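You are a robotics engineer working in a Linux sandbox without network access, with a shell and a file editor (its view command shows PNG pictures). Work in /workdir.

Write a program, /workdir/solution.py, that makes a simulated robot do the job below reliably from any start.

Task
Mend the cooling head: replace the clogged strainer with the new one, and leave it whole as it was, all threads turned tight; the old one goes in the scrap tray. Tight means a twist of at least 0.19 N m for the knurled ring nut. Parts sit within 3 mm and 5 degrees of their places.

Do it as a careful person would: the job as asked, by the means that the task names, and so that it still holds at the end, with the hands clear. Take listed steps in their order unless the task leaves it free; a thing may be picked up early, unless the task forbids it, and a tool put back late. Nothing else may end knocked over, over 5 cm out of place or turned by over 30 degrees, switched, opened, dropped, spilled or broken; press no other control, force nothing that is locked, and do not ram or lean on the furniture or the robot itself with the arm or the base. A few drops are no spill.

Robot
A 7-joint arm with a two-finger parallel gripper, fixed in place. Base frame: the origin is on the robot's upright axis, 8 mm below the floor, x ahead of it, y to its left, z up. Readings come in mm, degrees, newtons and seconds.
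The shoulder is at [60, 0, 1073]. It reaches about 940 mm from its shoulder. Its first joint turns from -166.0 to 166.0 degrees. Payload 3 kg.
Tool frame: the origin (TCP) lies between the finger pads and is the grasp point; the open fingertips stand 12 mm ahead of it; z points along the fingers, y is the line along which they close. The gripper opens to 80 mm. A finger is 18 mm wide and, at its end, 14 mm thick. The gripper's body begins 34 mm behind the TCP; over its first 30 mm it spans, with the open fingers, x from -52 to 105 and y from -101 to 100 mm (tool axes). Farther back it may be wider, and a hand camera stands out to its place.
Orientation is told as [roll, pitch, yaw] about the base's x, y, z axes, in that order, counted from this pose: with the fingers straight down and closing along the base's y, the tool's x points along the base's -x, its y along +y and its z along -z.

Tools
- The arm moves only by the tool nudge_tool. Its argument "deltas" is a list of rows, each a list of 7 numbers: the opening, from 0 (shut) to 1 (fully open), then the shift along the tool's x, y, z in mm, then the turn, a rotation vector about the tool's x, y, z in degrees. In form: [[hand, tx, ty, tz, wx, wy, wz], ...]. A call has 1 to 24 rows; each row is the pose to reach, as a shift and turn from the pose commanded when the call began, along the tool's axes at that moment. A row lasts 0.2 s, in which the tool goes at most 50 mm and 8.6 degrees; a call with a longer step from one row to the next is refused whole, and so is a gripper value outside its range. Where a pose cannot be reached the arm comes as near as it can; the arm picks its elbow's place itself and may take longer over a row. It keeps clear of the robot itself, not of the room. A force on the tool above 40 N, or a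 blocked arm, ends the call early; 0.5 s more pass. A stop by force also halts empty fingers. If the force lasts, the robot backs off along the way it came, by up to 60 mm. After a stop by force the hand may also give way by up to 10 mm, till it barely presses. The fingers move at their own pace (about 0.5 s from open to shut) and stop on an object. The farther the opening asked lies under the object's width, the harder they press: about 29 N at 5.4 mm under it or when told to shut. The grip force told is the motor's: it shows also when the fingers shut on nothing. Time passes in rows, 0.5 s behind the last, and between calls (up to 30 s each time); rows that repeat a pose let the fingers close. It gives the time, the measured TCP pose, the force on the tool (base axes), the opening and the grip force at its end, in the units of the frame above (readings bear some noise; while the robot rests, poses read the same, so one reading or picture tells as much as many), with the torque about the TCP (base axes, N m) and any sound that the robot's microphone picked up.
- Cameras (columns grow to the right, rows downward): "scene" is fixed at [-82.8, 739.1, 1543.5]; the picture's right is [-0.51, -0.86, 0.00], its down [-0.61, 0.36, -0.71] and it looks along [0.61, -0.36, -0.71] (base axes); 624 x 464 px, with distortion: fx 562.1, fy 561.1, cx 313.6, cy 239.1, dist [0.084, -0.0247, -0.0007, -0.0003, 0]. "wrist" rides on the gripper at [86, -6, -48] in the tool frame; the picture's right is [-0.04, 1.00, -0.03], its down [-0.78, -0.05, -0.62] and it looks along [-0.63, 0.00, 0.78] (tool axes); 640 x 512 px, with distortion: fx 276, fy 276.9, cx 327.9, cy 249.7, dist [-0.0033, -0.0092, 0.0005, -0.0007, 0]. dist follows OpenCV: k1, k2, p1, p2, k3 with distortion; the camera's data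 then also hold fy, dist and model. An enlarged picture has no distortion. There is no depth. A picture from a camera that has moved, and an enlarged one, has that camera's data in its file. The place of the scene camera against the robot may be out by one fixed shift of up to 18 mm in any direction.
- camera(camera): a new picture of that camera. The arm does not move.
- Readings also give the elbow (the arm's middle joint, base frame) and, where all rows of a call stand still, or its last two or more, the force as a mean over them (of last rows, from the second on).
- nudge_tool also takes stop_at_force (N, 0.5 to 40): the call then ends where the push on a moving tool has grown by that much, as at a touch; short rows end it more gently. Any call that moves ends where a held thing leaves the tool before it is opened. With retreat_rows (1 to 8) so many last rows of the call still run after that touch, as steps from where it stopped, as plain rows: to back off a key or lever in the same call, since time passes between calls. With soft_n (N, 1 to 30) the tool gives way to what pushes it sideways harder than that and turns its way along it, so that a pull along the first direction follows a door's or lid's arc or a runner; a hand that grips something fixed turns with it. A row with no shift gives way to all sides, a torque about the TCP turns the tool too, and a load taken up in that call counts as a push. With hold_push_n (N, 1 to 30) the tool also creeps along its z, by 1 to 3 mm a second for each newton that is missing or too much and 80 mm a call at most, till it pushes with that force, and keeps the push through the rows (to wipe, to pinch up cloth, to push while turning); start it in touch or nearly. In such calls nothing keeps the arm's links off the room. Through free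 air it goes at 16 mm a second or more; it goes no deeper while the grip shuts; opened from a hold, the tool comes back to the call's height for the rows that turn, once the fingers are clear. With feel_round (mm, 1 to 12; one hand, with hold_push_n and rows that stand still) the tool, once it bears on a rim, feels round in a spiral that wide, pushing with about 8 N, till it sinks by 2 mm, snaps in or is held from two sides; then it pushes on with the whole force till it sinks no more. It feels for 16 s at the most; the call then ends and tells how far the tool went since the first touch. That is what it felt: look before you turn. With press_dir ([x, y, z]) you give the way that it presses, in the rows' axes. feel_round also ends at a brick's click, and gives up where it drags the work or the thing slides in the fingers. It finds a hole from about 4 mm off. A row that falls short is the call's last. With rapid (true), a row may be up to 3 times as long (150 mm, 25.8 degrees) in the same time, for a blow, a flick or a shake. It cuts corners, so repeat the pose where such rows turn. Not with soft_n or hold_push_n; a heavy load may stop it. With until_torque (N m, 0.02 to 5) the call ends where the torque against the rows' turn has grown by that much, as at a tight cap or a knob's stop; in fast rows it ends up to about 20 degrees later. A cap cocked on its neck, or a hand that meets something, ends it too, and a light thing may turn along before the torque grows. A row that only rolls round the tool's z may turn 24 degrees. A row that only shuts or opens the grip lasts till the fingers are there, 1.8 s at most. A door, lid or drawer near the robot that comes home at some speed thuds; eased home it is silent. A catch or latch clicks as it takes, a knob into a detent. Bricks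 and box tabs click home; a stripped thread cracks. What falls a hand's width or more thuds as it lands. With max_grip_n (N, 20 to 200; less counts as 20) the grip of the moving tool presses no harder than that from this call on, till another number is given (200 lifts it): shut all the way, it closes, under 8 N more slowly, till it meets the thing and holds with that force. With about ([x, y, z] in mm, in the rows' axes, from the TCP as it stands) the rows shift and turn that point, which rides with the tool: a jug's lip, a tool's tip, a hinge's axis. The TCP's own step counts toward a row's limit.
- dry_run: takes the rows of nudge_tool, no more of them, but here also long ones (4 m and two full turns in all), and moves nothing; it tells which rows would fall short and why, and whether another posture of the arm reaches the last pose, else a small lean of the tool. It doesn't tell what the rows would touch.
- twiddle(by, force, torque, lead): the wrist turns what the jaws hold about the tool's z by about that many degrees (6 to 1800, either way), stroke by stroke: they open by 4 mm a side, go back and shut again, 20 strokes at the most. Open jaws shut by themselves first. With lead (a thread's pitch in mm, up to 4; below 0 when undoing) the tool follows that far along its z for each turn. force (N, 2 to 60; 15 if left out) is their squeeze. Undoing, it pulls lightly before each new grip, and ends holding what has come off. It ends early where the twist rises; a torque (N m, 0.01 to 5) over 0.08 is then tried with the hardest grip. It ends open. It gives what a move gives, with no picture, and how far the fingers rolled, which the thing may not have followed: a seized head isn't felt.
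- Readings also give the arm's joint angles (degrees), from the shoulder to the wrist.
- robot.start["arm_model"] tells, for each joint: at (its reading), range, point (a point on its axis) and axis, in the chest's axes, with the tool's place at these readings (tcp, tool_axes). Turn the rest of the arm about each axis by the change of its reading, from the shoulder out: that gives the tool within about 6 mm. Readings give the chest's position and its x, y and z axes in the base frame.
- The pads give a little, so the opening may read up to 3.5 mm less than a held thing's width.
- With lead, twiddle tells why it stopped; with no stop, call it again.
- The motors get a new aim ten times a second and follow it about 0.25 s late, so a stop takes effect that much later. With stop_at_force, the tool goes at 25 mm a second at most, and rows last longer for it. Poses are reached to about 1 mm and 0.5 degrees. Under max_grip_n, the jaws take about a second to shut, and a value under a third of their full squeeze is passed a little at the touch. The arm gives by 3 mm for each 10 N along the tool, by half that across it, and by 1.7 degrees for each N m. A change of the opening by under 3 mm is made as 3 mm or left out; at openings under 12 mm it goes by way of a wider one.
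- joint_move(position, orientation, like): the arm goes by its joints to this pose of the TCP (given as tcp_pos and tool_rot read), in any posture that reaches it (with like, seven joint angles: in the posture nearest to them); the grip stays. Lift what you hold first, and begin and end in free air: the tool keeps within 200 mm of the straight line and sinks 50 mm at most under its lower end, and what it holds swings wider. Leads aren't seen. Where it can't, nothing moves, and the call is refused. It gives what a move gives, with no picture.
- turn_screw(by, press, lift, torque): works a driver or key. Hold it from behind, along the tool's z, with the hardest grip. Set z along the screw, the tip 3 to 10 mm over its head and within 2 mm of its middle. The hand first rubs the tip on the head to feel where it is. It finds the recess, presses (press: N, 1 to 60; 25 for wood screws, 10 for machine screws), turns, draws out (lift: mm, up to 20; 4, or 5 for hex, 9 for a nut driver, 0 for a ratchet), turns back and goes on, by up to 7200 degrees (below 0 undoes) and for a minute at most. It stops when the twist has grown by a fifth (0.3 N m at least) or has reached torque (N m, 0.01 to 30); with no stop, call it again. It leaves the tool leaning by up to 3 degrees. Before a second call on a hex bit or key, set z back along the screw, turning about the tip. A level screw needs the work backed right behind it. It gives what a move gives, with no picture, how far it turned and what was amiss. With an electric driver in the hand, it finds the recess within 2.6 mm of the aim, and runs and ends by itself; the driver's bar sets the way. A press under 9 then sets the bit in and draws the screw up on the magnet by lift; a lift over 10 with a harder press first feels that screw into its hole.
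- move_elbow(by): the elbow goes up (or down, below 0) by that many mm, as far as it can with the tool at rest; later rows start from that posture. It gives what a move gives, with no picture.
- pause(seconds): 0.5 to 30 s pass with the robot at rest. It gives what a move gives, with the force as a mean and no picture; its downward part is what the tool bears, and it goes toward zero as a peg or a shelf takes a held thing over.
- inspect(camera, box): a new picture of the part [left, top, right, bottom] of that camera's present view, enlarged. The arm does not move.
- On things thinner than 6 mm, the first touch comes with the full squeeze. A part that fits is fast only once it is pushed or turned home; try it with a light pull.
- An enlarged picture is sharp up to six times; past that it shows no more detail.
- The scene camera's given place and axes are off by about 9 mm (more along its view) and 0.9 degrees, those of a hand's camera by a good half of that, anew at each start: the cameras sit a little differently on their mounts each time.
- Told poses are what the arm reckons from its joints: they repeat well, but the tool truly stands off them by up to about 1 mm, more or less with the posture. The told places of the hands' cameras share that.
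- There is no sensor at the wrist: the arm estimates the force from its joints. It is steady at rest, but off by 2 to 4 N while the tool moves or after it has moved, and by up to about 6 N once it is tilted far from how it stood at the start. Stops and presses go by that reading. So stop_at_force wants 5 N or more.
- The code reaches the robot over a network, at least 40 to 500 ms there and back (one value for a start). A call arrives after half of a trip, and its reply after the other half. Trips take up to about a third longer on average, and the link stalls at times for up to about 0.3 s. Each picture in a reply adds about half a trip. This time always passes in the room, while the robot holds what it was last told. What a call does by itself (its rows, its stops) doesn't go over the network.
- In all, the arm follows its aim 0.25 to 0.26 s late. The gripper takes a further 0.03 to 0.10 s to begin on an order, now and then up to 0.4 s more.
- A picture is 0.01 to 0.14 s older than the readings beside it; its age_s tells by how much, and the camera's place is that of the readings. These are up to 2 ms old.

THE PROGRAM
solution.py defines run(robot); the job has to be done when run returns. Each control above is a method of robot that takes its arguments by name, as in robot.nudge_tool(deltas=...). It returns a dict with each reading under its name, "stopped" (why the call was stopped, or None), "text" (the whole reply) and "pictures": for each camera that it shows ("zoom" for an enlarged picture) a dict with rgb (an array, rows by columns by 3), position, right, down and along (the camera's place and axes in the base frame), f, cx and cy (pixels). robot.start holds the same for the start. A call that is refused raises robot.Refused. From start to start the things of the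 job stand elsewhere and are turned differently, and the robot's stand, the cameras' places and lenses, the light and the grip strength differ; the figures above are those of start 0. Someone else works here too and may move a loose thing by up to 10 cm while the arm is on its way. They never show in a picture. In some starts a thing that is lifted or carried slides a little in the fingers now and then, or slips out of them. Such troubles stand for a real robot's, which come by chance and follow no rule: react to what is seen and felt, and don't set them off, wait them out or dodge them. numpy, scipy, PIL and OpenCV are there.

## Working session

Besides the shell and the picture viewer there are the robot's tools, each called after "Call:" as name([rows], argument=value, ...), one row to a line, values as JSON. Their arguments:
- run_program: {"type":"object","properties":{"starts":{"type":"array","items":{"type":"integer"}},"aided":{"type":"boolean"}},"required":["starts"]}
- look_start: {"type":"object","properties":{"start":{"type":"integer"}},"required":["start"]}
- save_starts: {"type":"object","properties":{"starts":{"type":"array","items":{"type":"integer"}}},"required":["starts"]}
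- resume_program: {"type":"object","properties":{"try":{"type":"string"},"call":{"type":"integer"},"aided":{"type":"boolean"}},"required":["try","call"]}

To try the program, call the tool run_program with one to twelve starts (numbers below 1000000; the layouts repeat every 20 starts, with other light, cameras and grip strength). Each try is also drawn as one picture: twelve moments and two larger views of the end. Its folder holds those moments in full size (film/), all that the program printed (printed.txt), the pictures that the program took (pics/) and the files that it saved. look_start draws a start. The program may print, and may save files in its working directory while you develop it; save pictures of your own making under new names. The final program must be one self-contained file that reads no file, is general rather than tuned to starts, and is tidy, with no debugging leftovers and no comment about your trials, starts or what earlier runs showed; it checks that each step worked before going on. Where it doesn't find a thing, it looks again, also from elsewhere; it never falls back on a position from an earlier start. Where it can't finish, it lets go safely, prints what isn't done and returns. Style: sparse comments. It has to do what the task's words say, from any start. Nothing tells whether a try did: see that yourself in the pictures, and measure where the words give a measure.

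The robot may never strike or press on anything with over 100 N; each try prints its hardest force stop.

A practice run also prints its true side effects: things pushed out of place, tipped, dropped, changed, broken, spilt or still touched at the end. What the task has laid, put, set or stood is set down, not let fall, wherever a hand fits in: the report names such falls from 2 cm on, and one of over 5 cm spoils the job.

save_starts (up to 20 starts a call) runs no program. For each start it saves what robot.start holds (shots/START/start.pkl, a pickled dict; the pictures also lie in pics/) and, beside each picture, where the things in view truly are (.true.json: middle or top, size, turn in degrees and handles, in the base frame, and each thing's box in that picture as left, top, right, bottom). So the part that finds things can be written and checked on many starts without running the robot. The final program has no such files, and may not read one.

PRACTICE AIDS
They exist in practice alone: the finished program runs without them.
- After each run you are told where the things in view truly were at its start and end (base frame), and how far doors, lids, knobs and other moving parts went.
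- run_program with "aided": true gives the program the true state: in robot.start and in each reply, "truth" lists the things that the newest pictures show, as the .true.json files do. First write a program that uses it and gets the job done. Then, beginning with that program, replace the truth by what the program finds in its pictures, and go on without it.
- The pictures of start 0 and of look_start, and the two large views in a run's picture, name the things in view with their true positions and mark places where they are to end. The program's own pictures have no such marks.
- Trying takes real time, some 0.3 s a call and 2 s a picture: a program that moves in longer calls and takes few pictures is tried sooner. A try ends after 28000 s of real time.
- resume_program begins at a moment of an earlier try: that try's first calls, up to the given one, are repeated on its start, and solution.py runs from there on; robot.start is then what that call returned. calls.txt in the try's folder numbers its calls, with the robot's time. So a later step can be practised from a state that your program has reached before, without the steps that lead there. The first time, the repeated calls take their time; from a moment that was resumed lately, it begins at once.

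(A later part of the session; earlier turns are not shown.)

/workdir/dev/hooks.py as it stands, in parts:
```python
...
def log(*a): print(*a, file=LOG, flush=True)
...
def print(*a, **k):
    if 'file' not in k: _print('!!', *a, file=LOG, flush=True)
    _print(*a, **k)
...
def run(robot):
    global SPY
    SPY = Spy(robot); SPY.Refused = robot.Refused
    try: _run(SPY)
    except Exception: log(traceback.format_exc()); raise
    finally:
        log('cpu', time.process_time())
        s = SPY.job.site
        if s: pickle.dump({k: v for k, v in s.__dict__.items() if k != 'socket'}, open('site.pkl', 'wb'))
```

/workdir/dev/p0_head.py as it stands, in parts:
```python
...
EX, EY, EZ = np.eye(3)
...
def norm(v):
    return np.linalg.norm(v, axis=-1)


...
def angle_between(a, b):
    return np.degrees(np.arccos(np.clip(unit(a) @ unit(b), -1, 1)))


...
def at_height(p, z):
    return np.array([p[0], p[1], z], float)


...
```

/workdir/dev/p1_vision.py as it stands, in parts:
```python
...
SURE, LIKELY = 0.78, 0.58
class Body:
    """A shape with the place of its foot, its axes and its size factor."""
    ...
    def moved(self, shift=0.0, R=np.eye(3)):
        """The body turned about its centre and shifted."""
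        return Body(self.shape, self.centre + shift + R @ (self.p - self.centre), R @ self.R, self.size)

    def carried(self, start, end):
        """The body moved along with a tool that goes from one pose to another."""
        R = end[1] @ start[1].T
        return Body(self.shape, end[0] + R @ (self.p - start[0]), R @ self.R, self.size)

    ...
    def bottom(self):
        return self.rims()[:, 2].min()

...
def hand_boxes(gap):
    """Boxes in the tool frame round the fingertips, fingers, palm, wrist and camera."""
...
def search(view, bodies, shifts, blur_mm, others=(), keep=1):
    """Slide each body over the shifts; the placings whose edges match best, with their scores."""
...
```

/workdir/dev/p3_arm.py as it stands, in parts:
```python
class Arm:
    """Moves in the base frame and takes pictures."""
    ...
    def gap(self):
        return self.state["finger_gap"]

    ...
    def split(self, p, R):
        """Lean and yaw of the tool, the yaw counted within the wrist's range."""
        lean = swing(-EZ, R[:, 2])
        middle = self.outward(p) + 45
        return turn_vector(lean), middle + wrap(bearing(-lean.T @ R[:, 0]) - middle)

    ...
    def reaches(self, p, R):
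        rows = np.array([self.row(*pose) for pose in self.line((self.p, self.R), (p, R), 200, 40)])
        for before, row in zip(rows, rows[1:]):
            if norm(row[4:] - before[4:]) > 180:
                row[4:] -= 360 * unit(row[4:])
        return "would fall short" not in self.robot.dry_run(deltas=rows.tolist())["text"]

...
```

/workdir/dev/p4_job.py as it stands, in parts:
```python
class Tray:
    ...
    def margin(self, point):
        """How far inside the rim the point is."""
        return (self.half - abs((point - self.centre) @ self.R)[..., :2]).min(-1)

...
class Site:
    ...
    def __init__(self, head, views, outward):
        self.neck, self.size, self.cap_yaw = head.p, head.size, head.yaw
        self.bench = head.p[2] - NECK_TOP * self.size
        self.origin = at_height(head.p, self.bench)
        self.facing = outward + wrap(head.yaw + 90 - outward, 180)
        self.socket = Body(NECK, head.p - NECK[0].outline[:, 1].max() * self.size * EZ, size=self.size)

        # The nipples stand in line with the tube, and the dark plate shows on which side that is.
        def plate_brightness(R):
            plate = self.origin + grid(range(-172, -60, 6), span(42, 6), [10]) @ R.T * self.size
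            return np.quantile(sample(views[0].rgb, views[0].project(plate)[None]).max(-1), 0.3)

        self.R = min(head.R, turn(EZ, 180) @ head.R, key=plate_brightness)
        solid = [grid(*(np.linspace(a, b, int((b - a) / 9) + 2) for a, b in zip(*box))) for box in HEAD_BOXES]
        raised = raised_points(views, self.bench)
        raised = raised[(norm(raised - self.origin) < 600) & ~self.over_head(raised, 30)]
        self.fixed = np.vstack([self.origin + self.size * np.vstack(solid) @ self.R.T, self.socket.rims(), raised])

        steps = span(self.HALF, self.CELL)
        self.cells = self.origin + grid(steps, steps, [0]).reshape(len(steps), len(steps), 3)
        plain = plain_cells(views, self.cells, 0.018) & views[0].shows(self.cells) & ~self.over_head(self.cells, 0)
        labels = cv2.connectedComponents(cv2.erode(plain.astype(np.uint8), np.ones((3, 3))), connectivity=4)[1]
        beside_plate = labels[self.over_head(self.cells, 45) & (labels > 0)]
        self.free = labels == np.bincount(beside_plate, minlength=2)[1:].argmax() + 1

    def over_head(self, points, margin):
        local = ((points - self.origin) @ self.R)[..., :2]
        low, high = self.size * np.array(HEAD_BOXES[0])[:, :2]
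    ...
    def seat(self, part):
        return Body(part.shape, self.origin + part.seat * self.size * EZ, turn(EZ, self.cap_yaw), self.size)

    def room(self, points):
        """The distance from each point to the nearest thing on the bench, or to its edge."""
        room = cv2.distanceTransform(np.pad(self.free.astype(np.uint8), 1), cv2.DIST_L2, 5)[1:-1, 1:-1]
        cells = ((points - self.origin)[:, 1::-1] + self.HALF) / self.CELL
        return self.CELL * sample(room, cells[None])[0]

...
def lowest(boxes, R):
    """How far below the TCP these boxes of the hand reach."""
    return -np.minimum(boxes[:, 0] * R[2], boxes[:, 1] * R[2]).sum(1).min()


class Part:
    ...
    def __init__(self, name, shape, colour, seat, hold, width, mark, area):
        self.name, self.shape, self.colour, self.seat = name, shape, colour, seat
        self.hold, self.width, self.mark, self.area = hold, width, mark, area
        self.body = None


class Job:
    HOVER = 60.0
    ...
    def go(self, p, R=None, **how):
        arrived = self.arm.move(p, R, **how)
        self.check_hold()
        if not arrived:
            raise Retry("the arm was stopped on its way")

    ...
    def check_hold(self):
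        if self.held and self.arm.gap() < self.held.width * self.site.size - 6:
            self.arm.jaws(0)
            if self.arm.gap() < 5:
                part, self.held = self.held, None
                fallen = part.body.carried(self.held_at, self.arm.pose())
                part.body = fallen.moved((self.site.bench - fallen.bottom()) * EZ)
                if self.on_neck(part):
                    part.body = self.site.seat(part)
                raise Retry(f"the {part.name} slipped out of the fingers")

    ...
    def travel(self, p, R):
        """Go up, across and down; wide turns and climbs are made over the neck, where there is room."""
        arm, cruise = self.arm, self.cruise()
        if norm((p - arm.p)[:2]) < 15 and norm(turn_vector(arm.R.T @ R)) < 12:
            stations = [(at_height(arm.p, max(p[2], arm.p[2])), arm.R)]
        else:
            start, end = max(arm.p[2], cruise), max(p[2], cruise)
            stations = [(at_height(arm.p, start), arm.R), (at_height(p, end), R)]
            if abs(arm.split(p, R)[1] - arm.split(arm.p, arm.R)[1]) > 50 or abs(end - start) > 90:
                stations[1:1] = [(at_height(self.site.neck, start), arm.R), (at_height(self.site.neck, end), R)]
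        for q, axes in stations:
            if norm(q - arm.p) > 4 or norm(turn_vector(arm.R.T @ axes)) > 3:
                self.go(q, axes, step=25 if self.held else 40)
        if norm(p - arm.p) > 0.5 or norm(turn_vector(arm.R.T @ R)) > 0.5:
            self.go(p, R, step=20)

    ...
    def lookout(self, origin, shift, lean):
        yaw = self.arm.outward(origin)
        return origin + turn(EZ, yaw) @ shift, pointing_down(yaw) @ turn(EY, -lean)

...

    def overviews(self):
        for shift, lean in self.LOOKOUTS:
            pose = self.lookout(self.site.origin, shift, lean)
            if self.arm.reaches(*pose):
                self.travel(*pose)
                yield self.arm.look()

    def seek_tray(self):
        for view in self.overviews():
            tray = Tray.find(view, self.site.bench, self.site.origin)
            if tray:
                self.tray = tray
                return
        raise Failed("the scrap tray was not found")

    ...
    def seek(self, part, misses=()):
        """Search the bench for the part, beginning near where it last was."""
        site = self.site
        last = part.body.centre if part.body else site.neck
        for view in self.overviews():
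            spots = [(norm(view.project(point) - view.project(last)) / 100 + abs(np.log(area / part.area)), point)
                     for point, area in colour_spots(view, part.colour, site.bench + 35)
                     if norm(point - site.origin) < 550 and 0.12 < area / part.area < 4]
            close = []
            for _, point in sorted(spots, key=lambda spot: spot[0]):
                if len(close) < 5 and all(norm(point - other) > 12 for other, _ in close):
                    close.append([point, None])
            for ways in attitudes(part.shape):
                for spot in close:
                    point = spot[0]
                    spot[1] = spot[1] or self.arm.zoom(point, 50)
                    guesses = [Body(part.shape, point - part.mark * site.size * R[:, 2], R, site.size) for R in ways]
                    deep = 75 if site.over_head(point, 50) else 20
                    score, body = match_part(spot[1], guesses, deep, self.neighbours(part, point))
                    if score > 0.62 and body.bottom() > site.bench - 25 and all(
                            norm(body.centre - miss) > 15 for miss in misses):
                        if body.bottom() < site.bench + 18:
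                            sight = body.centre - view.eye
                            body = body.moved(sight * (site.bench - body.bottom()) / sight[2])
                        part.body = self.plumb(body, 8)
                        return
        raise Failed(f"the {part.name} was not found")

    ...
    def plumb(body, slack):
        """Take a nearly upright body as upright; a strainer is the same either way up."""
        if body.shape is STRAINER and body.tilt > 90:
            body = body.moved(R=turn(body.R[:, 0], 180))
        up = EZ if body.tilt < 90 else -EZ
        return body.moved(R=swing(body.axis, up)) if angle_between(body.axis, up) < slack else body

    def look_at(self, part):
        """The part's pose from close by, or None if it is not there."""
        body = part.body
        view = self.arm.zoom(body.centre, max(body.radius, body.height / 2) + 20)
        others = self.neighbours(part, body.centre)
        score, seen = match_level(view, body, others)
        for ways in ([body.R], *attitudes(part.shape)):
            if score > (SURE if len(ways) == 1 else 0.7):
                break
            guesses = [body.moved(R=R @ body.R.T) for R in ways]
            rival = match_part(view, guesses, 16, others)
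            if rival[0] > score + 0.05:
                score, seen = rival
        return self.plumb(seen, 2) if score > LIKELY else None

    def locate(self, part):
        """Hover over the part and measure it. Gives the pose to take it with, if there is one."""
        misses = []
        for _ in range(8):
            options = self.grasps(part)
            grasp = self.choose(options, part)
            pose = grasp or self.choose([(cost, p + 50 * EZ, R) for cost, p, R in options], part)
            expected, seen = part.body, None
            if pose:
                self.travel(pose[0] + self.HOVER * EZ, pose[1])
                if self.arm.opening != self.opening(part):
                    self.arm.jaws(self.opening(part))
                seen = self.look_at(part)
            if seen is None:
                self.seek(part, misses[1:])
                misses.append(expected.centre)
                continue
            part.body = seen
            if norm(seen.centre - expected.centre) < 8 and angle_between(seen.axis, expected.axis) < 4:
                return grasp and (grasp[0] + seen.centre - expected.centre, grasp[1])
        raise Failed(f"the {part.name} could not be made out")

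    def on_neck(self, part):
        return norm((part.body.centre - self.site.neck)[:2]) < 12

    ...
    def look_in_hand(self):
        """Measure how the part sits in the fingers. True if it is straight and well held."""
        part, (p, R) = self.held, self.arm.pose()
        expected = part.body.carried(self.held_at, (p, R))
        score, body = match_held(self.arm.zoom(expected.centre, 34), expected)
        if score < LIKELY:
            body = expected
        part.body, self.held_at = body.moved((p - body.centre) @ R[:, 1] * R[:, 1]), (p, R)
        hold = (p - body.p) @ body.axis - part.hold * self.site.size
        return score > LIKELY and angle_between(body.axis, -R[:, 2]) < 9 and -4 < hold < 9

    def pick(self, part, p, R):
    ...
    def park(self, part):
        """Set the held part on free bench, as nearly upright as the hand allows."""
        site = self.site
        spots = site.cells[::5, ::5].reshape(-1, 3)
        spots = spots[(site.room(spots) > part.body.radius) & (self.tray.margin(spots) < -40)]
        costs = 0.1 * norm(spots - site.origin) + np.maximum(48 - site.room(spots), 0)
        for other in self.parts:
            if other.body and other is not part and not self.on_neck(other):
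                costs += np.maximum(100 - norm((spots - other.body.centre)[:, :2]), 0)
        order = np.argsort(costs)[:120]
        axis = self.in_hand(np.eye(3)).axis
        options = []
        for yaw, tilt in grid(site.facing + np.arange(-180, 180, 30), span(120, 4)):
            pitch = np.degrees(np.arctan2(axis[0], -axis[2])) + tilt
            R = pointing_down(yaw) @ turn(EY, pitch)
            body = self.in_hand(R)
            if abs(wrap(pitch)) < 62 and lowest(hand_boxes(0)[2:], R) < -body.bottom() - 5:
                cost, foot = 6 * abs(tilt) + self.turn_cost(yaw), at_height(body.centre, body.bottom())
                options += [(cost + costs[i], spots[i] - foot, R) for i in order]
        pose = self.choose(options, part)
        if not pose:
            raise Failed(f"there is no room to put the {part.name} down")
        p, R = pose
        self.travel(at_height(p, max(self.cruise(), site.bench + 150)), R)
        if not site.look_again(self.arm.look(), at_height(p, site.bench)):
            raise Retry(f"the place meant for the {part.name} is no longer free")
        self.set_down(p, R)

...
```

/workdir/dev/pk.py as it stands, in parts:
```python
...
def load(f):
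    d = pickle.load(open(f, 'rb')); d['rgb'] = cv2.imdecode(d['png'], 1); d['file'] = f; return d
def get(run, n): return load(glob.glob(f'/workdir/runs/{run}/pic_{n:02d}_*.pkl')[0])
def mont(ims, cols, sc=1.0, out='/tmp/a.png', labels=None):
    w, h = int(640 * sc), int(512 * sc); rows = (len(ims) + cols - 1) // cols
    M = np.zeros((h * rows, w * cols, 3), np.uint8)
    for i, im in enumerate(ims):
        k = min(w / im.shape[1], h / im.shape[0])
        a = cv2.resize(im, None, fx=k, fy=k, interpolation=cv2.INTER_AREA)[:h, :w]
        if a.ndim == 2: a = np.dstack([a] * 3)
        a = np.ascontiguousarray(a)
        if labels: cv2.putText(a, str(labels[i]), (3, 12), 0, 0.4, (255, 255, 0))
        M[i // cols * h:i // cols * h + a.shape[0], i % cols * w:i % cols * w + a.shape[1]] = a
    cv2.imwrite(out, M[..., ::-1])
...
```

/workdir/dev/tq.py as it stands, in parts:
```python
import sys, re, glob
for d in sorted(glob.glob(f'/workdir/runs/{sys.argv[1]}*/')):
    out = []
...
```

```bash
cd /workdir/dev; cat > sub.py <<'E'
def sub(f, a, b):
    s = open(f).read(); assert s.count(a) == 1, (f, a, s.count(a)); open(f, 'w').write(s.replace(a, b))
E
python3 - <<'E'
from sub import sub
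f='p4_job.py'
sub(f, '''        self.body = None


class Job:''', '''        self.body, self.lost = None, False


class Job:''')
sub(f, '''                fallen = part.body.carried(self.held_at, self.arm.pose())
                part.body = fallen.moved((self.site.bench - fallen.bottom()) * EZ)
                if self.on_neck(part):
                    part.body = self.site.seat(part)
''', '''                part.body = Body(part.shape, at_height(self.arm.p, self.site.bench), size=self.site.size)
                part.lost = not self.on_neck(part)
                if not part.lost:
                    part.body = self.site.seat(part)
''')
sub(f, 'self.go(q, axes, step=25 if self.held else 40)', 'self.go(q, axes, step=12 if self.held else 40)')
sub(f, '''    def overviews(self):
        for shift, lean in self.LOOKOUTS:
            pose = self.lookout(self.site.origin, shift, lean)
            if self.arm.reaches(*pose):
''', '''    def overviews(self, near):
        """Pictures of the bench, the first one of the place near the point."""
        poses = [self.lookout(self.site.origin, *way) for way in self.LOOKOUTS]
        if norm((near - self.site.origin)[:2]) > 30:
            poses.insert(0, self.lookout(at_height(near, self.site.bench), (-60, 0, 280), 0))
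        for pose in poses:
            if self.arm.reaches(*pose):
''')
sub(f, '''        for view in self.overviews():
            tray =''', '''        for view in self.overviews(self.site.origin):
            tray =''')
sub(f, '''        for view in self.overviews():
            spots''', '''        for view in self.overviews(last):
            spots''')
sub(f, '''                        part.body = self.plumb(body, 8)
''', '''                        part.body, part.lost = self.plumb(body, 8), False
''')
sub(f, '''        misses = []
        for _ in range(8):
            options''', '''        misses = []
        if part.lost:
            self.seek(part)
        for _ in range(8):
            options''')
sub(f, '''        hold = (p - body.p) @ body.axis - part.hold * self.site.size
        return score > LIKELY and angle_between(body.axis, -R[:, 2]) < 9 and -4 < hold < 9
''', '''        tips = (p - body.p) @ body.axis - lowest(hand_boxes(0)[:1], body.R.T @ R)
        well_held = -4 < tips + 12 - part.hold * self.site.size < 9
        return score > LIKELY and angle_between(body.axis, -R[:, 2]) < 17 and well_held
''')
sub(f, '''        self.free = labels == np.bincount(beside_plate, minlength=2)[1:].argmax() + 1
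''', '''        self.free = labels == np.bincount(beside_plate, minlength=2)[1:].argmax() + 1
        self.top = np.zeros(self.free.shape, np.uint8)
        cv2.fillConvexPoly(self.top, cv2.convexHull(cv2.findNonZero(self.free.astype(np.uint8))), 1)
''')
sub(f, '''    def room(self, points):
        """The distance from each point to the nearest thing on the bench, or to its edge."""
        room = cv2.distanceTransform(np.pad(self.free.astype(np.uint8), 1), cv2.DIST_L2, 5)[1:-1, 1:-1]
''', '''    def room(self, region, points):
        """How far inside a region of the bench's map the points are."""
        room = cv2.distanceTransform(np.pad(region.astype(np.uint8), 1), cv2.DIST_L2, 5)[1:-1, 1:-1]
''')
sub(f, '''        spots = spots[(site.room(spots) > part.body.radius) & (self.tray.margin(spots) < -40)]
        costs = 0.1 * norm(spots - site.origin) + np.maximum(48 - site.room(spots), 0)
''', '''        spots = spots[(site.room(site.free, spots) > part.body.radius) & (self.tray.margin(spots) < -40)]
        costs = 0.1 * norm(spots - site.origin) + np.maximum(48 - site.room(site.free, spots), 0)
        costs += 0.3 * np.maximum(100 - site.room(site.top, spots), 0)
''')
E
cat > t_site.py <<'E'
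import pickle, glob, sys, numpy as np, cv2
ims=[]
for d in sorted(glob.glob(f'/workdir/runs/{sys.argv[1]}*/')):
    s=pickle.load(open(d+'site.pkl','rb'))
    free=s['free']; top=np.zeros(free.shape,np.uint8); cv2.fillConvexPoly(top, cv2.convexHull(cv2.findNonZero(free.astype(np.uint8))),1)
    im=np.dstack([top*90+free*160]*3).astype(np.uint8)
    for p in s['fixed']:
        c=((p-s['origin'])[:2]+340)/2
        cv2.circle(im,(int(c[1]),int(c[0])),1,(0,0,255),-1)
    import re
    for l in open(d+'log.txt'):
        m=re.search(r'park/set_down/release/jaws t \S+ p \[(.*?)\]',l)
        if m:
            c=((np.array(eval(m[1]))-s['origin'])[:2]+340)/2; cv2.circle(im,(int(c[1]),int(c[0])),10,(255,0,0),2)
    cv2.putText(im,d.split('_')[-1][:-1],(5,20),0,0.6,(0,255,0),2)
    ims.append(im)
while len(ims)%4: ims.append(ims[0]*0)
cv2.imwrite('/tmp/a.png',np.vstack([np.hstack(ims[i:i+4]) for i in range(0,len(ims),4)]))
E
python3 t_site.py 013
```

```text
(no output)
```

View /tmp/a.png

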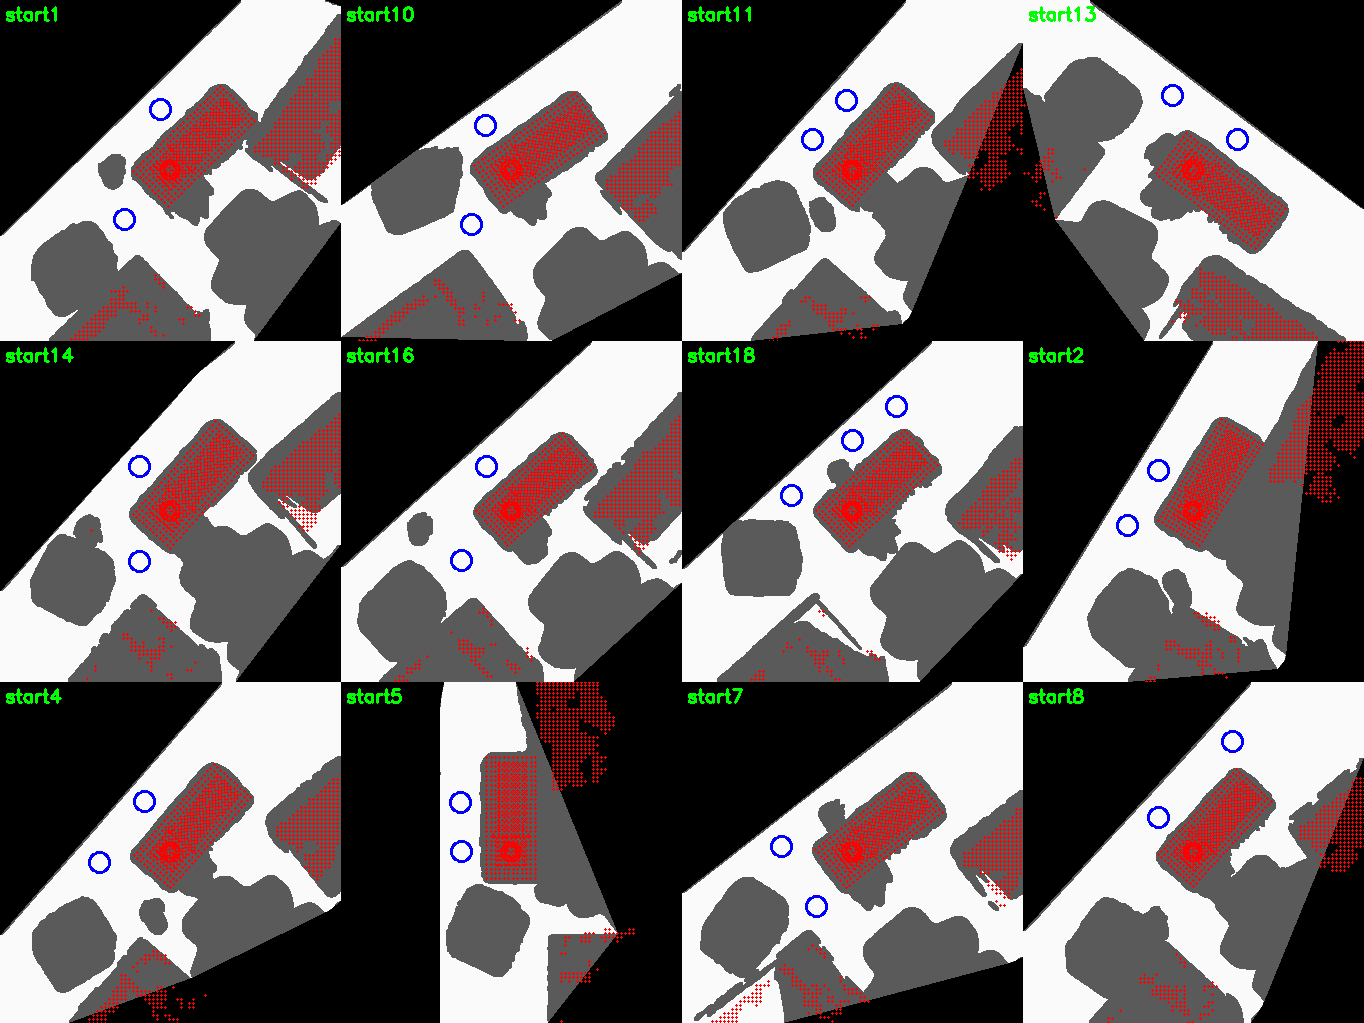

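```bash
cd /workdir/dev; python3 - <<'E'
from sub import sub
f='p4_job.py'
sub(f, '''        self.top = np.zeros(self.free.shape, np.uint8)
        cv2.fillConvexPoly(self.top, cv2.convexHull(cv2.findNonZero(self.free.astype(np.uint8))), 1)
''', '')
sub(f, '''    def room(self, region, points):
        """How far inside a region of the bench's map the points are."""
        room = cv2.distanceTransform(np.pad(region.astype(np.uint8), 1), cv2.DIST_L2, 5)[1:-1, 1:-1]
''','''    def room(self, points):
        """The distance from each point to the nearest thing on the bench, or to its edge."""
        room = cv2.distanceTransform(np.pad(self.free.astype(np.uint8), 1), cv2.DIST_L2, 5)[1:-1, 1:-1]
''')
sub(f, '''        spots = spots[(site.room(site.free, spots) > part.body.radius) & (self.tray.margin(spots) < -40)]
        costs = 0.1 * norm(spots - site.origin) + np.maximum(48 - site.room(site.free, spots), 0)
        costs += 0.3 * np.maximum(100 - site.room(site.top, spots), 0)
''','''        spots = spots[(site.room(spots) > part.body.radius) & (self.tray.margin(spots) < -40)]
        costs = 0.1 * norm(spots - site.origin) + np.maximum(48 - site.room(spots), 0)
''')
sub(f, 'return self.plumb(seen, 2) if score > LIKELY else None', 'return self.plumb(seen, 2) if score > LIKELY + 0.05 else None')
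E
cat > inject.py <<'E'

# ---- development: injected drops
_rng = None
_send = Arm.send
DROPS = {}
def _send_drop(self, rows, p, R, **limits):
    global _rng
    job = SPY.job
    if _rng is None: _rng = np.random.default_rng(int(abs(sum(SPY.start['tcp_pos']) * 1000 + SPY.start['pictures']['wrist']['f'] * 1000)) + SEED)
    part = job.held
    d = norm(p - self.p)
    if part and d > 20 and p[2] >= self.p[2] - 5 and DROPS.get(part.name, 0) < 1 and _rng.random() < PROB:
        DROPS[part.name] = DROPS.get(part.name, 0) + 1
        k = int(_rng.integers(0, len(rows)))
        rows = [list(r) for r in (rows + [rows[-1]] * 2)[:k + 3]]
        for r in rows[k:]: r[0] = min(1.0, (self.gap() + 14) / 80)
        log('!! INJECT', part.name, 'row', k, 'from', self.p, 'to', p)
        self.robot.nudge_tool(deltas=rows[:24])
        self.state = self.robot.nudge_tool(deltas=[[0, 0, 0, 0, 0, 0, 0]] * 3)
        self.p, self.R = self.pose()
        return False
    return _send(self, rows, p, R, **limits)
Arm.send = _send_drop
SEED, PROB = 0, 0.3
E
./build hooks.py inject.py
```

```text
(no output)
```

Call:
run_program(starts=[1,3,6,9,12,19], aided=true)

```text
start 1: the program ran to its end; ended at 353 s after 217 calls; force stops 0; side effects: none; picture: runs/014_start1/film.png
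truly, at the start (base frame, mm): new strainer middle [596.0, 221.0, 733.0], turned 13.0 degrees; water cap middle [597.0, 340.0, 814.0], turned -46.0 degrees; knurled ring nut middle [597.0, 340.0, 794.0], turned -46.0 degrees; scrap tray top [785.0, 145.0, 721.0], turned -60.0 degrees
truly, at the end (base frame, mm): new strainer middle [611.0, 249.0, 729.0], turned -28.0 degrees; water cap middle [688.0, 406.0, 733.0], turned -31.0 degrees; knurled ring nut middle [761.0, 238.0, 725.0], turned 12.0 degrees; clogged strainer middle [597.0, 341.0, 795.0], turned -39.0 degrees; scrap tray top [785.0, 145.0, 721.0], turned -60.0 degrees; brown mailer tuck flap middle [702.0, 474.0, 718.0], turned to -0.0 degrees (shut 90.0, open 0.0)
truly, parts that move: brown mailer tuck flap turns from 90 (shut) to 0 (open) degrees: -0 at the start, -0 to -0 on the way, -0 at the end; brown mailer lid turns from 90 (shut) to 0 (open) degrees: -0 at the start, -0 to -0 on the way, -0 at the end; brown mailer left lid wing turns from 90 (shut) to 0 (open) degrees: 0 at the start, 0 to 0 on the way, 0 at the end; brown mailer right lid wing turns from 90 (shut) to 0 (open) degrees: 0 at the start, 0 to 0 on the way, 0 at the end; brown mailer back wall turns from 90 (shut) to 0 (open) degrees: -0 at the start, -0 to -0 on the way, -0 at the end; brown mailer left back ear turns from 90 (shut) to 0 (open) degrees: 0 at the start, 0 to 0 on the way, 0 at the end; brown mailer right back ear turns from 90 (shut) to 0 (open) degrees: 0 at the start, 0 to 0 on the way, 0 at the end; brown mailer left outer wall turns from 90 (shut) to 0 (open) degrees: -0 at the start, -0 to -0 on the way, -0 at the end
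Trying again: the arm was stopped on its way.
Trying again: the cap slipped out of the fingers.
Trying again: the new strainer slipped out of the fingers.
Stopped: the hand cannot get at the cap. Not done: refit the cap and tighten the ring nut.

start 3: the program ran to its end; ended at 623 s after 349 calls; force stops 0; side effects: none; picture: runs/014_start3/film.png
truly, at the start (base frame, mm): new strainer middle [840.0, -66.0, 743.0], turned 79.0 degrees; water cap middle [767.0, 9.0, 823.0], turned -82.0 degrees; knurled ring nut middle [767.0, 9.0, 803.0], turned -82.0 degrees; scrap tray top [757.0, -214.0, 731.0], turned 88.0 degrees
truly, at the end (base frame, mm): water cap middle [767.0, 9.0, 823.0], turned -82.0 degrees; knurled ring nut middle [767.0, 9.0, 803.0], turned 145.0 degrees; clogged strainer middle [755.0, -215.0, 747.0], turned -82.0 degrees; scrap tray top [757.0, -214.0, 731.0], turned 88.0 degrees; scrap tray middle [757.0, -214.0, 741.0], turned 88.0 degrees; brown mailer tuck flap middle [926.0, 41.0, 729.0], turned to -0.0 degrees (shut 90.0, open 0.0)
truly, parts that move: brown mailer tuck flap turns from 90 (shut) to 0 (open) degrees: -0 at the start, -0 to -0 on the way, -0 at the end; brown mailer lid turns from 90 (shut) to 0 (open) degrees: -0 at the start, -0 to -0 on the way, -0 at the end; brown mailer right lid wing turns from 90 (shut) to 0 (open) degrees: 0 at the start, 0 to 0 on the way, 0 at the end; brown mailer left lid wing turns from 90 (shut) to 0 (open) degrees: 0 at the start, 0 to 0 on the way, 0 at the end; brown mailer back wall turns from 90 (shut) to 0 (open) degrees: -0 at the start, -0 to -0 on the way, -0 at the end; brown mailer right back ear turns from 90 (shut) to 0 (open) degrees: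 0 at the start, 0 to 0 on the way, 0 at the end; brown mailer left back ear turns from 90 (shut) to 0 (open) degrees: 0 at the start, 0 to 0 on the way, 0 at the end; brown mailer right outer wall turns from 90 (shut) to 0 (open) degrees: -0 at the start, -0 to -0 on the way, -0 at the end
Trying again: the new strainer slipped out of the fingers.
Trying again: the cap slipped out of the fingers.
Trying again: the ring nut slipped out of the fingers.
Done: the new strainer is in, the head is closed and tight, the old strainer is in the tray.

start 6: the program ran to its end; ended at 764 s after 470 calls; force stops 0; side effects: ts cap was dropped, not set down; picture: runs/014_start6/film.png
truly, at the start (base frame, mm): new strainer middle [531.0, 419.0, 732.0], turned 152.0 degrees; water cap middle [524.0, 539.0, 812.0], turned -39.0 degrees; knurled ring nut middle [524.0, 539.0, 792.0], turned -39.0 degrees; scrap tray top [690.0, 346.0, 721.0], turned 144.0 degrees
truly, at the end (base frame, mm): new strainer middle [531.0, 419.0, 732.0], turned 152.0 degrees; water cap middle [624.0, 464.0, 739.0], turned -95.0 degrees; knurled ring nut middle [624.0, 465.0, 725.0], turned 40.0 degrees; clogged strainer middle [524.0, 539.0, 793.0], turned -38.0 degrees; scrap tray top [690.0, 346.0, 721.0], turned 144.0 degrees; scrap tray middle [690.0, 346.0, 731.0], turned 144.0 degrees
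truly, parts that move: brown mailer tuck flap turns from 90 (shut) to 0 (open) degrees: -0 at the start, -0 to -0 on the way, -0 at the end; brown mailer left lid wing turns from 90 (shut) to 0 (open) degrees: 0 at the start, 0 to 0 on the way, 0 at the end; brown mailer lid turns from 90 (shut) to 0 (open) degrees: -0 at the start, -0 to -0 on the way, -0 at the end; brown mailer left back ear turns from 90 (shut) to 0 (open) degrees: 0 at the start, 0 to 0 on the way, 0 at the end; brown mailer right lid wing turns from 90 (shut) to 0 (open) degrees: 0 at the start, 0 to 0 on the way, 0 at the end; brown mailer back wall turns from 90 (shut) to 0 (open) degrees: -0 at the start, -0 to -0 on the way, -0 at the end; brown mailer right back ear turns from 90 (shut) to 0 (open) degrees: 0 at the start, 0 to 0 on the way, 0 at the end; brown mailer left wall top turns from 90 (shut) to 0 (open) degrees: 0 at the start, 0 to 0 on the way, 0 at the end
Trying again: the arm was stopped on its way.
Trying again: the ring nut slipped out of the fingers.
Stopped: the ring nut could not be made out. Not done: take the ring nut off; take the cap off; put the clogged strainer in the tray; fit the new strainer; refit the cap and tighten the ring nut.

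start 9: the program ran to its end; ended at 459 s after 177 calls; force stops 0; side effects: ts cap on the floor; picture: runs/014_start9/film.png
truly, at the start (base frame, mm): new strainer middle [494.0, 301.0, 734.0], turned 153.0 degrees; water cap middle [475.0, 434.0, 816.0], turned -32.0 degrees; knurled ring nut middle [475.0, 434.0, 796.0], turned -32.0 degrees; scrap tray top [626.0, 292.0, 722.0], turned 149.0 degrees; leaflet middle [248.0, 740.0, 851.0], turned -24.0 degrees
truly, at the end (base frame, mm): new strainer middle [494.0, 301.0, 734.0], turned 153.0 degrees; water cap middle [638.0, 192.0, 15.0], turned -7.0 degrees; knurled ring nut middle [395.0, 364.0, 726.0], turned 163.0 degrees; clogged strainer middle [475.0, 434.0, 796.0], turned -32.0 degrees; scrap tray top [626.0, 292.0, 722.0], turned 149.0 degrees; scrap tray middle [626.0, 292.0, 732.0], turned 149.0 degrees; brown mailer tuck flap middle [567.0, 560.0, 720.0], turned to -0.0 degrees (shut 90.0, open 0.0)
truly, parts that move: brown mailer tuck flap turns from 90 (shut) to 0 (open) degrees: -0 at the start, -0 to -0 on the way, -0 at the end; brown mailer lid turns from 90 (shut) to 0 (open) degrees: -0 at the start, -0 to -0 on the way, -0 at the end; brown mailer right lid wing turns from 90 (shut) to 0 (open) degrees: 0 at the start, 0 to 0 on the way, 0 at the end; brown mailer left lid wing turns from 90 (shut) to 0 (open) degrees: 0 at the start, 0 to 0 on the way, 0 at the end; brown mailer back wall turns from 90 (shut) to 0 (open) degrees: -0 at the start, -0 to -0 on the way, -0 at the end; brown mailer right back ear turns from 90 (shut) to 0 (open) degrees: 0 at the start, 0 to 0 on the way, 0 at the end; brown mailer left back ear turns from 90 (shut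) to 0 (open) degrees: 0 at the start, 0 to 0 on the way, 0 at the end; brown mailer right outer wall turns from 90 (shut) to 0 (open) degrees: -0 at the start, -0 to -0 on the way, -0 at the end
Trying again: the arm was stopped on its way.
Trying again: the cap slipped out of the fingers.
Stopped: the cap was not found. Not done: take the cap off; put the clogged strainer in the tray; fit the new strainer; refit the cap and tighten the ring nut.

start 12: the program ran to its end; ended at 233 s after 146 calls; force stops 0; side effects: ts clogged was dropped, not set down; picture: runs/014_start12/film.png
truly, at the start (base frame, mm): new strainer middle [620.0, -363.0, 736.0], turned 93.0 degrees; water cap middle [617.0, -216.0, 819.0], turned -99.0 degrees; knurled ring nut middle [617.0, -216.0, 799.0], turned -99.0 degrees; scrap tray top [502.0, -412.0, 724.0], turned -19.0 degrees
truly, at the end (base frame, mm): new strainer middle [620.0, -363.0, 736.0], turned 93.0 degrees; water cap middle [527.0, -126.0, 743.0], turned -99.0 degrees; knurled ring nut middle [507.0, -268.0, 728.0], turned -143.0 degrees; clogged strainer middle [549.0, -277.0, 731.0], turned -110.0 degrees; scrap tray top [502.0, -412.0, 724.0], turned -19.0 degrees; scrap tray middle [502.0, -412.0, 733.0], turned -19.0 degrees; brown mailer tuck flap middle [738.0, -259.0, 721.0], turned to -0.0 degrees (shut 90.0, open 0.0)
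truly, parts that move: brown mailer tuck flap turns from 90 (shut) to 0 (open) degrees: -0 at the start, -0 to -0 on the way, -0 at the end; brown mailer lid turns from 90 (shut) to 0 (open) degrees: -0 at the start, -0 to -0 on the way, -0 at the end; brown mailer right lid wing turns from 90 (shut) to 0 (open) degrees: 0 at the start, 0 to 0 on the way, 0 at the end; brown mailer left lid wing turns from 90 (shut) to 0 (open) degrees: 0 at the start, 0 to 0 on the way, 0 at the end; brown mailer back wall turns from 90 (shut) to 0 (open) degrees: -0 at the start, -0 to -0 on the way, -0 at the end; brown mailer right back ear turns from 90 (shut) to 0 (open) degrees: 0 at the start, 0 to 0 on the way, 0 at the end; brown mailer left back ear turns from 90 (shut) to 0 (open) degrees: 0 at the start, 0 to 0 on the way, 0 at the end; brown mailer right outer wall turns from 90 (shut) to 0 (open) degrees: -0 at the start, -0 to -0 on the way, -0 at the end
Trying again: the clogged strainer slipped out of the fingers.
Stopped: the hand cannot get at the clogged strainer. Not done: put the clogged strainer in the tray; fit the new strainer; refit the cap and tighten the ring nut.

start 19: the program ran to its end; ended at 347 s after 177 calls; force stops 0; side effects: none; picture: runs/014_start19/film.png
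truly, at the start (base frame, mm): new strainer middle [819.0, -46.0, 739.0], turned 128.0 degrees; water cap middle [710.0, 147.0, 817.0], turned -60.0 degrees; knurled ring nut middle [710.0, 147.0, 798.0], turned -60.0 degrees; scrap tray top [716.0, 3.0, 728.0], turned 24.0 degrees
truly, at the end (base frame, mm): new strainer middle [709.0, 147.0, 799.0], turned 159.0 degrees; water cap middle [561.0, 253.0, 740.0], turned -127.0 degrees; knurled ring nut middle [600.0, 138.0, 732.0], turned -94.0 degrees; clogged strainer middle [717.0, 3.0, 743.0], turned -45.0 degrees; scrap tray top [716.0, 3.0, 728.0], turned 24.0 degrees; scrap tray middle [716.0, 3.0, 738.0], turned 24.0 degrees; brown mailer tuck flap middle [811.0, 216.0, 726.0], turned to -0.0 degrees (shut 90.0, open 0.0)
truly, parts that move: brown mailer tuck flap turns from 90 (shut) to 0 (open) degrees: -0 at the start, -0 to -0 on the way, -0 at the end; brown mailer lid turns from 90 (shut) to 0 (open) degrees: -0 at the start, -0 to -0 on the way, -0 at the end; brown mailer left lid wing turns from 90 (shut) to 0 (open) degrees: 0 at the start, 0 to 0 on the way, 0 at the end; brown mailer right lid wing turns from 90 (shut) to 0 (open) degrees: 0 at the start, 0 to 0 on the way, 0 at the end; brown mailer back wall turns from 90 (shut) to 0 (open) degrees: -0 at the start, -0 to -0 on the way, -0 at the end; brown mailer left back ear turns from 90 (shut) to 0 (open) degrees: 0 at the start, 0 to 0 on the way, 0 at the end; brown mailer right back ear turns from 90 (shut) to 0 (open) degrees: 0 at the start, 0 to 0 on the way, 0 at the end; brown mailer left outer wall turns from 90 (shut) to 0 (open) degrees: -0 at the start, -0 to -0 on the way, -0 at the end
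Trying again: the cap slipped out of the fingers.
Stopped: the hand cannot get at the cap. Not done: refit the cap and tighten the ring nut.
```

```bash
cd /workdir; cat dev/pk.py; for s in 1 12 19 9; do echo == $s; W=200 dev/lg 014_start$s '^> (match|choose)| pic |!!' | tail -9; done
```

```text
import pickle, glob, cv2, numpy as np, sys
def load(f):
    d = pickle.load(open(f, 'rb')); d['rgb'] = cv2.imdecode(d['png'], 1); d['file'] = f; return d
def get(run, n): return load(glob.glob(f'/workdir/runs/{run}/pic_{n:02d}_*.pkl')[0])
def mont(ims, cols, sc=1.0, out='/tmp/a.png', labels=None):
    w, h = int(640 * sc), int(512 * sc); rows = (len(ims) + cols - 1) // cols
    M = np.zeros((h * rows, w * cols, 3), np.uint8)
    for i, im in enumerate(ims):
        k = min(w / im.shape[1], h / im.shape[0])
        a = cv2.resize(im, None, fx=k, fy=k, interpolation=cv2.INTER_AREA)[:h, :w]
        if a.ndim == 2: a = np.dstack([a] * 3)
        a = np.ascontiguousarray(a)
        if labels: cv2.putText(a, str(labels[i]), (3, 12), 0, 0.4, (255, 255, 0))
        M[i // cols * h:i // cols * h + a.shape[0], i % cols * w:i % cols * w + a.shape[1]] = a
    cv2.imwrite(out, M[..., ::-1])
def true(d, name):
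    for t in d['truth'] or []:
        if t['name'] == name: return t
if __name__ == '__main__':
    ds = [get(sys.argv[1], int(n)) for n in sys.argv[4:]]
    mont([d['rgb'] for d in ds], int(sys.argv[2]), float(sys.argv[3]), labels=[d['file'].split('/')[-1] for d in ds])
== 1
> match_held 0.89 <[596.11 340.01 822.27] bot 806.6 tilt 0.4 yaw 40.1> (0.2s)
> choose [596.58 340.74 807.73] [ 0. 0. 44.1] (0.2s)
 #204 pic 48 locate/look_at/zoom [(new s [611 249 729] -28 90) (water [688 406 733] -31 96) (knurl [761 238 725] 12 0) (clogg [597 341 795] -39 0)]
> match_level 0.90 <[596.59 340.58 794.17] bot 778.5 tilt 0.0 yaw 40.4> (0.1s)
> choose None (0.2s)
> choose [689.81 409.83 783.14] [ 0. 0. 55.8] (0.1s)
 #214 pic 49 locate/look_at/zoom [(new s [611 249 729] -28 90) (water [688 406 733] -31 96) (knurl [761 238 725] 12 0) (clogg [597 341 795] -39 0)]
> match_level 0.86 <[687.66 406.41 732.66] bot 716.4 tilt 96.5 yaw -30.6> (0.3s)
!! Stopped: the hand cannot get at the cap. Not done: refit the cap and tighten the ring nut.
== 12
 #136 pic 29 locate/seek/overviews/look [(new s [620 -363 736] 93 0) (water [527 -126 743] -99 0) (knurl [507 -268 728] -143 0) (clogg [549 -277 731] -110 90)]
 #137 pic 30 locate/seek/zoom [(new s [620 -363 736] 93 0) (water [527 -126 743] -99 0) (knurl [507 -268 728] -143 0) (clogg [549 -277 731] -110 90)]
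> match_part 0.34 <[ 530.73 -276.14 746.58] bot 729.4 tilt 7.0 yaw 0.8> (1.2s)
> match_part 0.80 <[ 550.35 -277.5 730. ] bot 718.3 tilt 89.8 yaw 56.7> (1.8s)
> choose None (0.4s)
> choose [ 540.96 -274.19 786.06] [ 0. -45. -20.6] (0.0s)
 #143 pic 31 locate/look_at/zoom [(new s [620 -363 736] 93 0) (water [527 -126 743] -99 0) (knurl [507 -268 728] -143 0) (clogg [549 -277 731] -110 90)]
> match_level 0.89 <[ 548.43 -277.53 731.44] bot 719.7 tilt 89.8 yaw 57.3> (0.2s)
!! Stopped: the hand cannot get at the clogged strainer. Not done: put the clogged strainer in the tray; fit the new strainer; refit the cap and tighten the ring nut.
== 19
> choose [710.38 146.88 812.01] [ 0. 0. 30.5] (0.2s)
 #168 pic 39 locate/look_at/zoom [(new s [709 147 799] 159 0) (water [561 253 740] -127 96) (knurl [600 138 732] -94 0) (clogg [717 3 743] -45 0)]
> match_level 0.88 <[709.47 146.79 799.06] bot 784.1 tilt 0.0 yaw 44.2> (0.1s)
> choose None (0.2s)
> choose [560.37 253.4 794.06] [ 0. 40. -24.6] (0.1s)
 #174 pic 40 locate/look_at/zoom [(new s [709 147 799] 159 0) (water [561 253 740] -127 96) (knurl [600 138 732] -94 0) (clogg [717 3 743] -45 0)]
> match_level 0.75 <[561.71 252.89 739.75] bot 724.3 tilt 96.6 yaw 52.6> (0.2s)
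> match_part 0.71 <[561.53 252.97 740.48] bot 725.1 tilt 96.7 yaw 52.4> (1.1s)
!! Stopped: the hand cannot get at the cap. Not done: refit the cap and tighten the ring nut.
== 9
> match_part 0.21 <[497.16 297.72 734.4 ] bot 717.0 tilt 92.9 yaw 79.9> (4.4s)
> match_part 0.40 <[254.81 689.33 753.48] bot 737.9 tilt 100.0 yaw -127.3> (6.1s)
> match_part 0.41 <[137.43 712.17 723.19] bot 705.2 tilt 91.7 yaw -114.1> (6.2s)
> match_part 0.51 <[380.8 538.94 650.7 ] bot 625.7 tilt 70.6 yaw 40.2> (35.2s)
> match_part 0.38 <[341.95 827.03 716.7 ] bot 687.9 tilt 47.5 yaw -155.6> (12.3s)
> match_part 0.24 <[518.68 290.62 714.19] bot 689.2 tilt 8.9 yaw -2.8> (13.7s)
> match_part 0.30 <[252.34 689.22 756.18] bot 732.1 tilt 73.4 yaw -108.5> (12.6s)
> match_part 0.32 <[110.27 731.74 706.05] bot 679.4 tilt 62.7 yaw 128.1> (20.2s)
!! Stopped: the cap was not found. Not done: take the cap off; put the clogged strainer in the tray; fit the new strainer; refit the cap and tighten the ring nut.
```

```bash
cd /workdir; ls runs/014_start1 | grep camera | tail -3; ls runs/014_start19 | grep camera | tail -3; cd dev; python3 - <<'E'
from pk import *
import glob,re
ims=[];L=[]
for r,n in (('014_start1',49),('014_start12',31),('014_start19',40)):
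    cams=[int(re.search(r'pic_(\d+)',f)[1]) for f in glob.glob(f'/workdir/runs/{r}/pic_*camera.pkl') if 'seek/overviews' in pickle.load(open(f,'rb'))['who']]
    cams.sort(); print(r,cams)
    c=cams[1] if len(cams)>1 else cams[0]
    ims+= [get(r,c)['rgb'],get(r,n)['rgb']]; L+=[f'{r} {c}',f'{r} {n}']
mont(ims,2,0.9,labels=L)
E
```

```text
pic_30_camera.pkl
pic_38_camera.pkl
pic_42_camera.pkl
pic_21_camera.pkl
pic_25_camera.pkl
pic_34_camera.pkl
014_start1 [17, 25, 30, 42]
014_start12 [17, 29]
014_start19 [17, 25]
```

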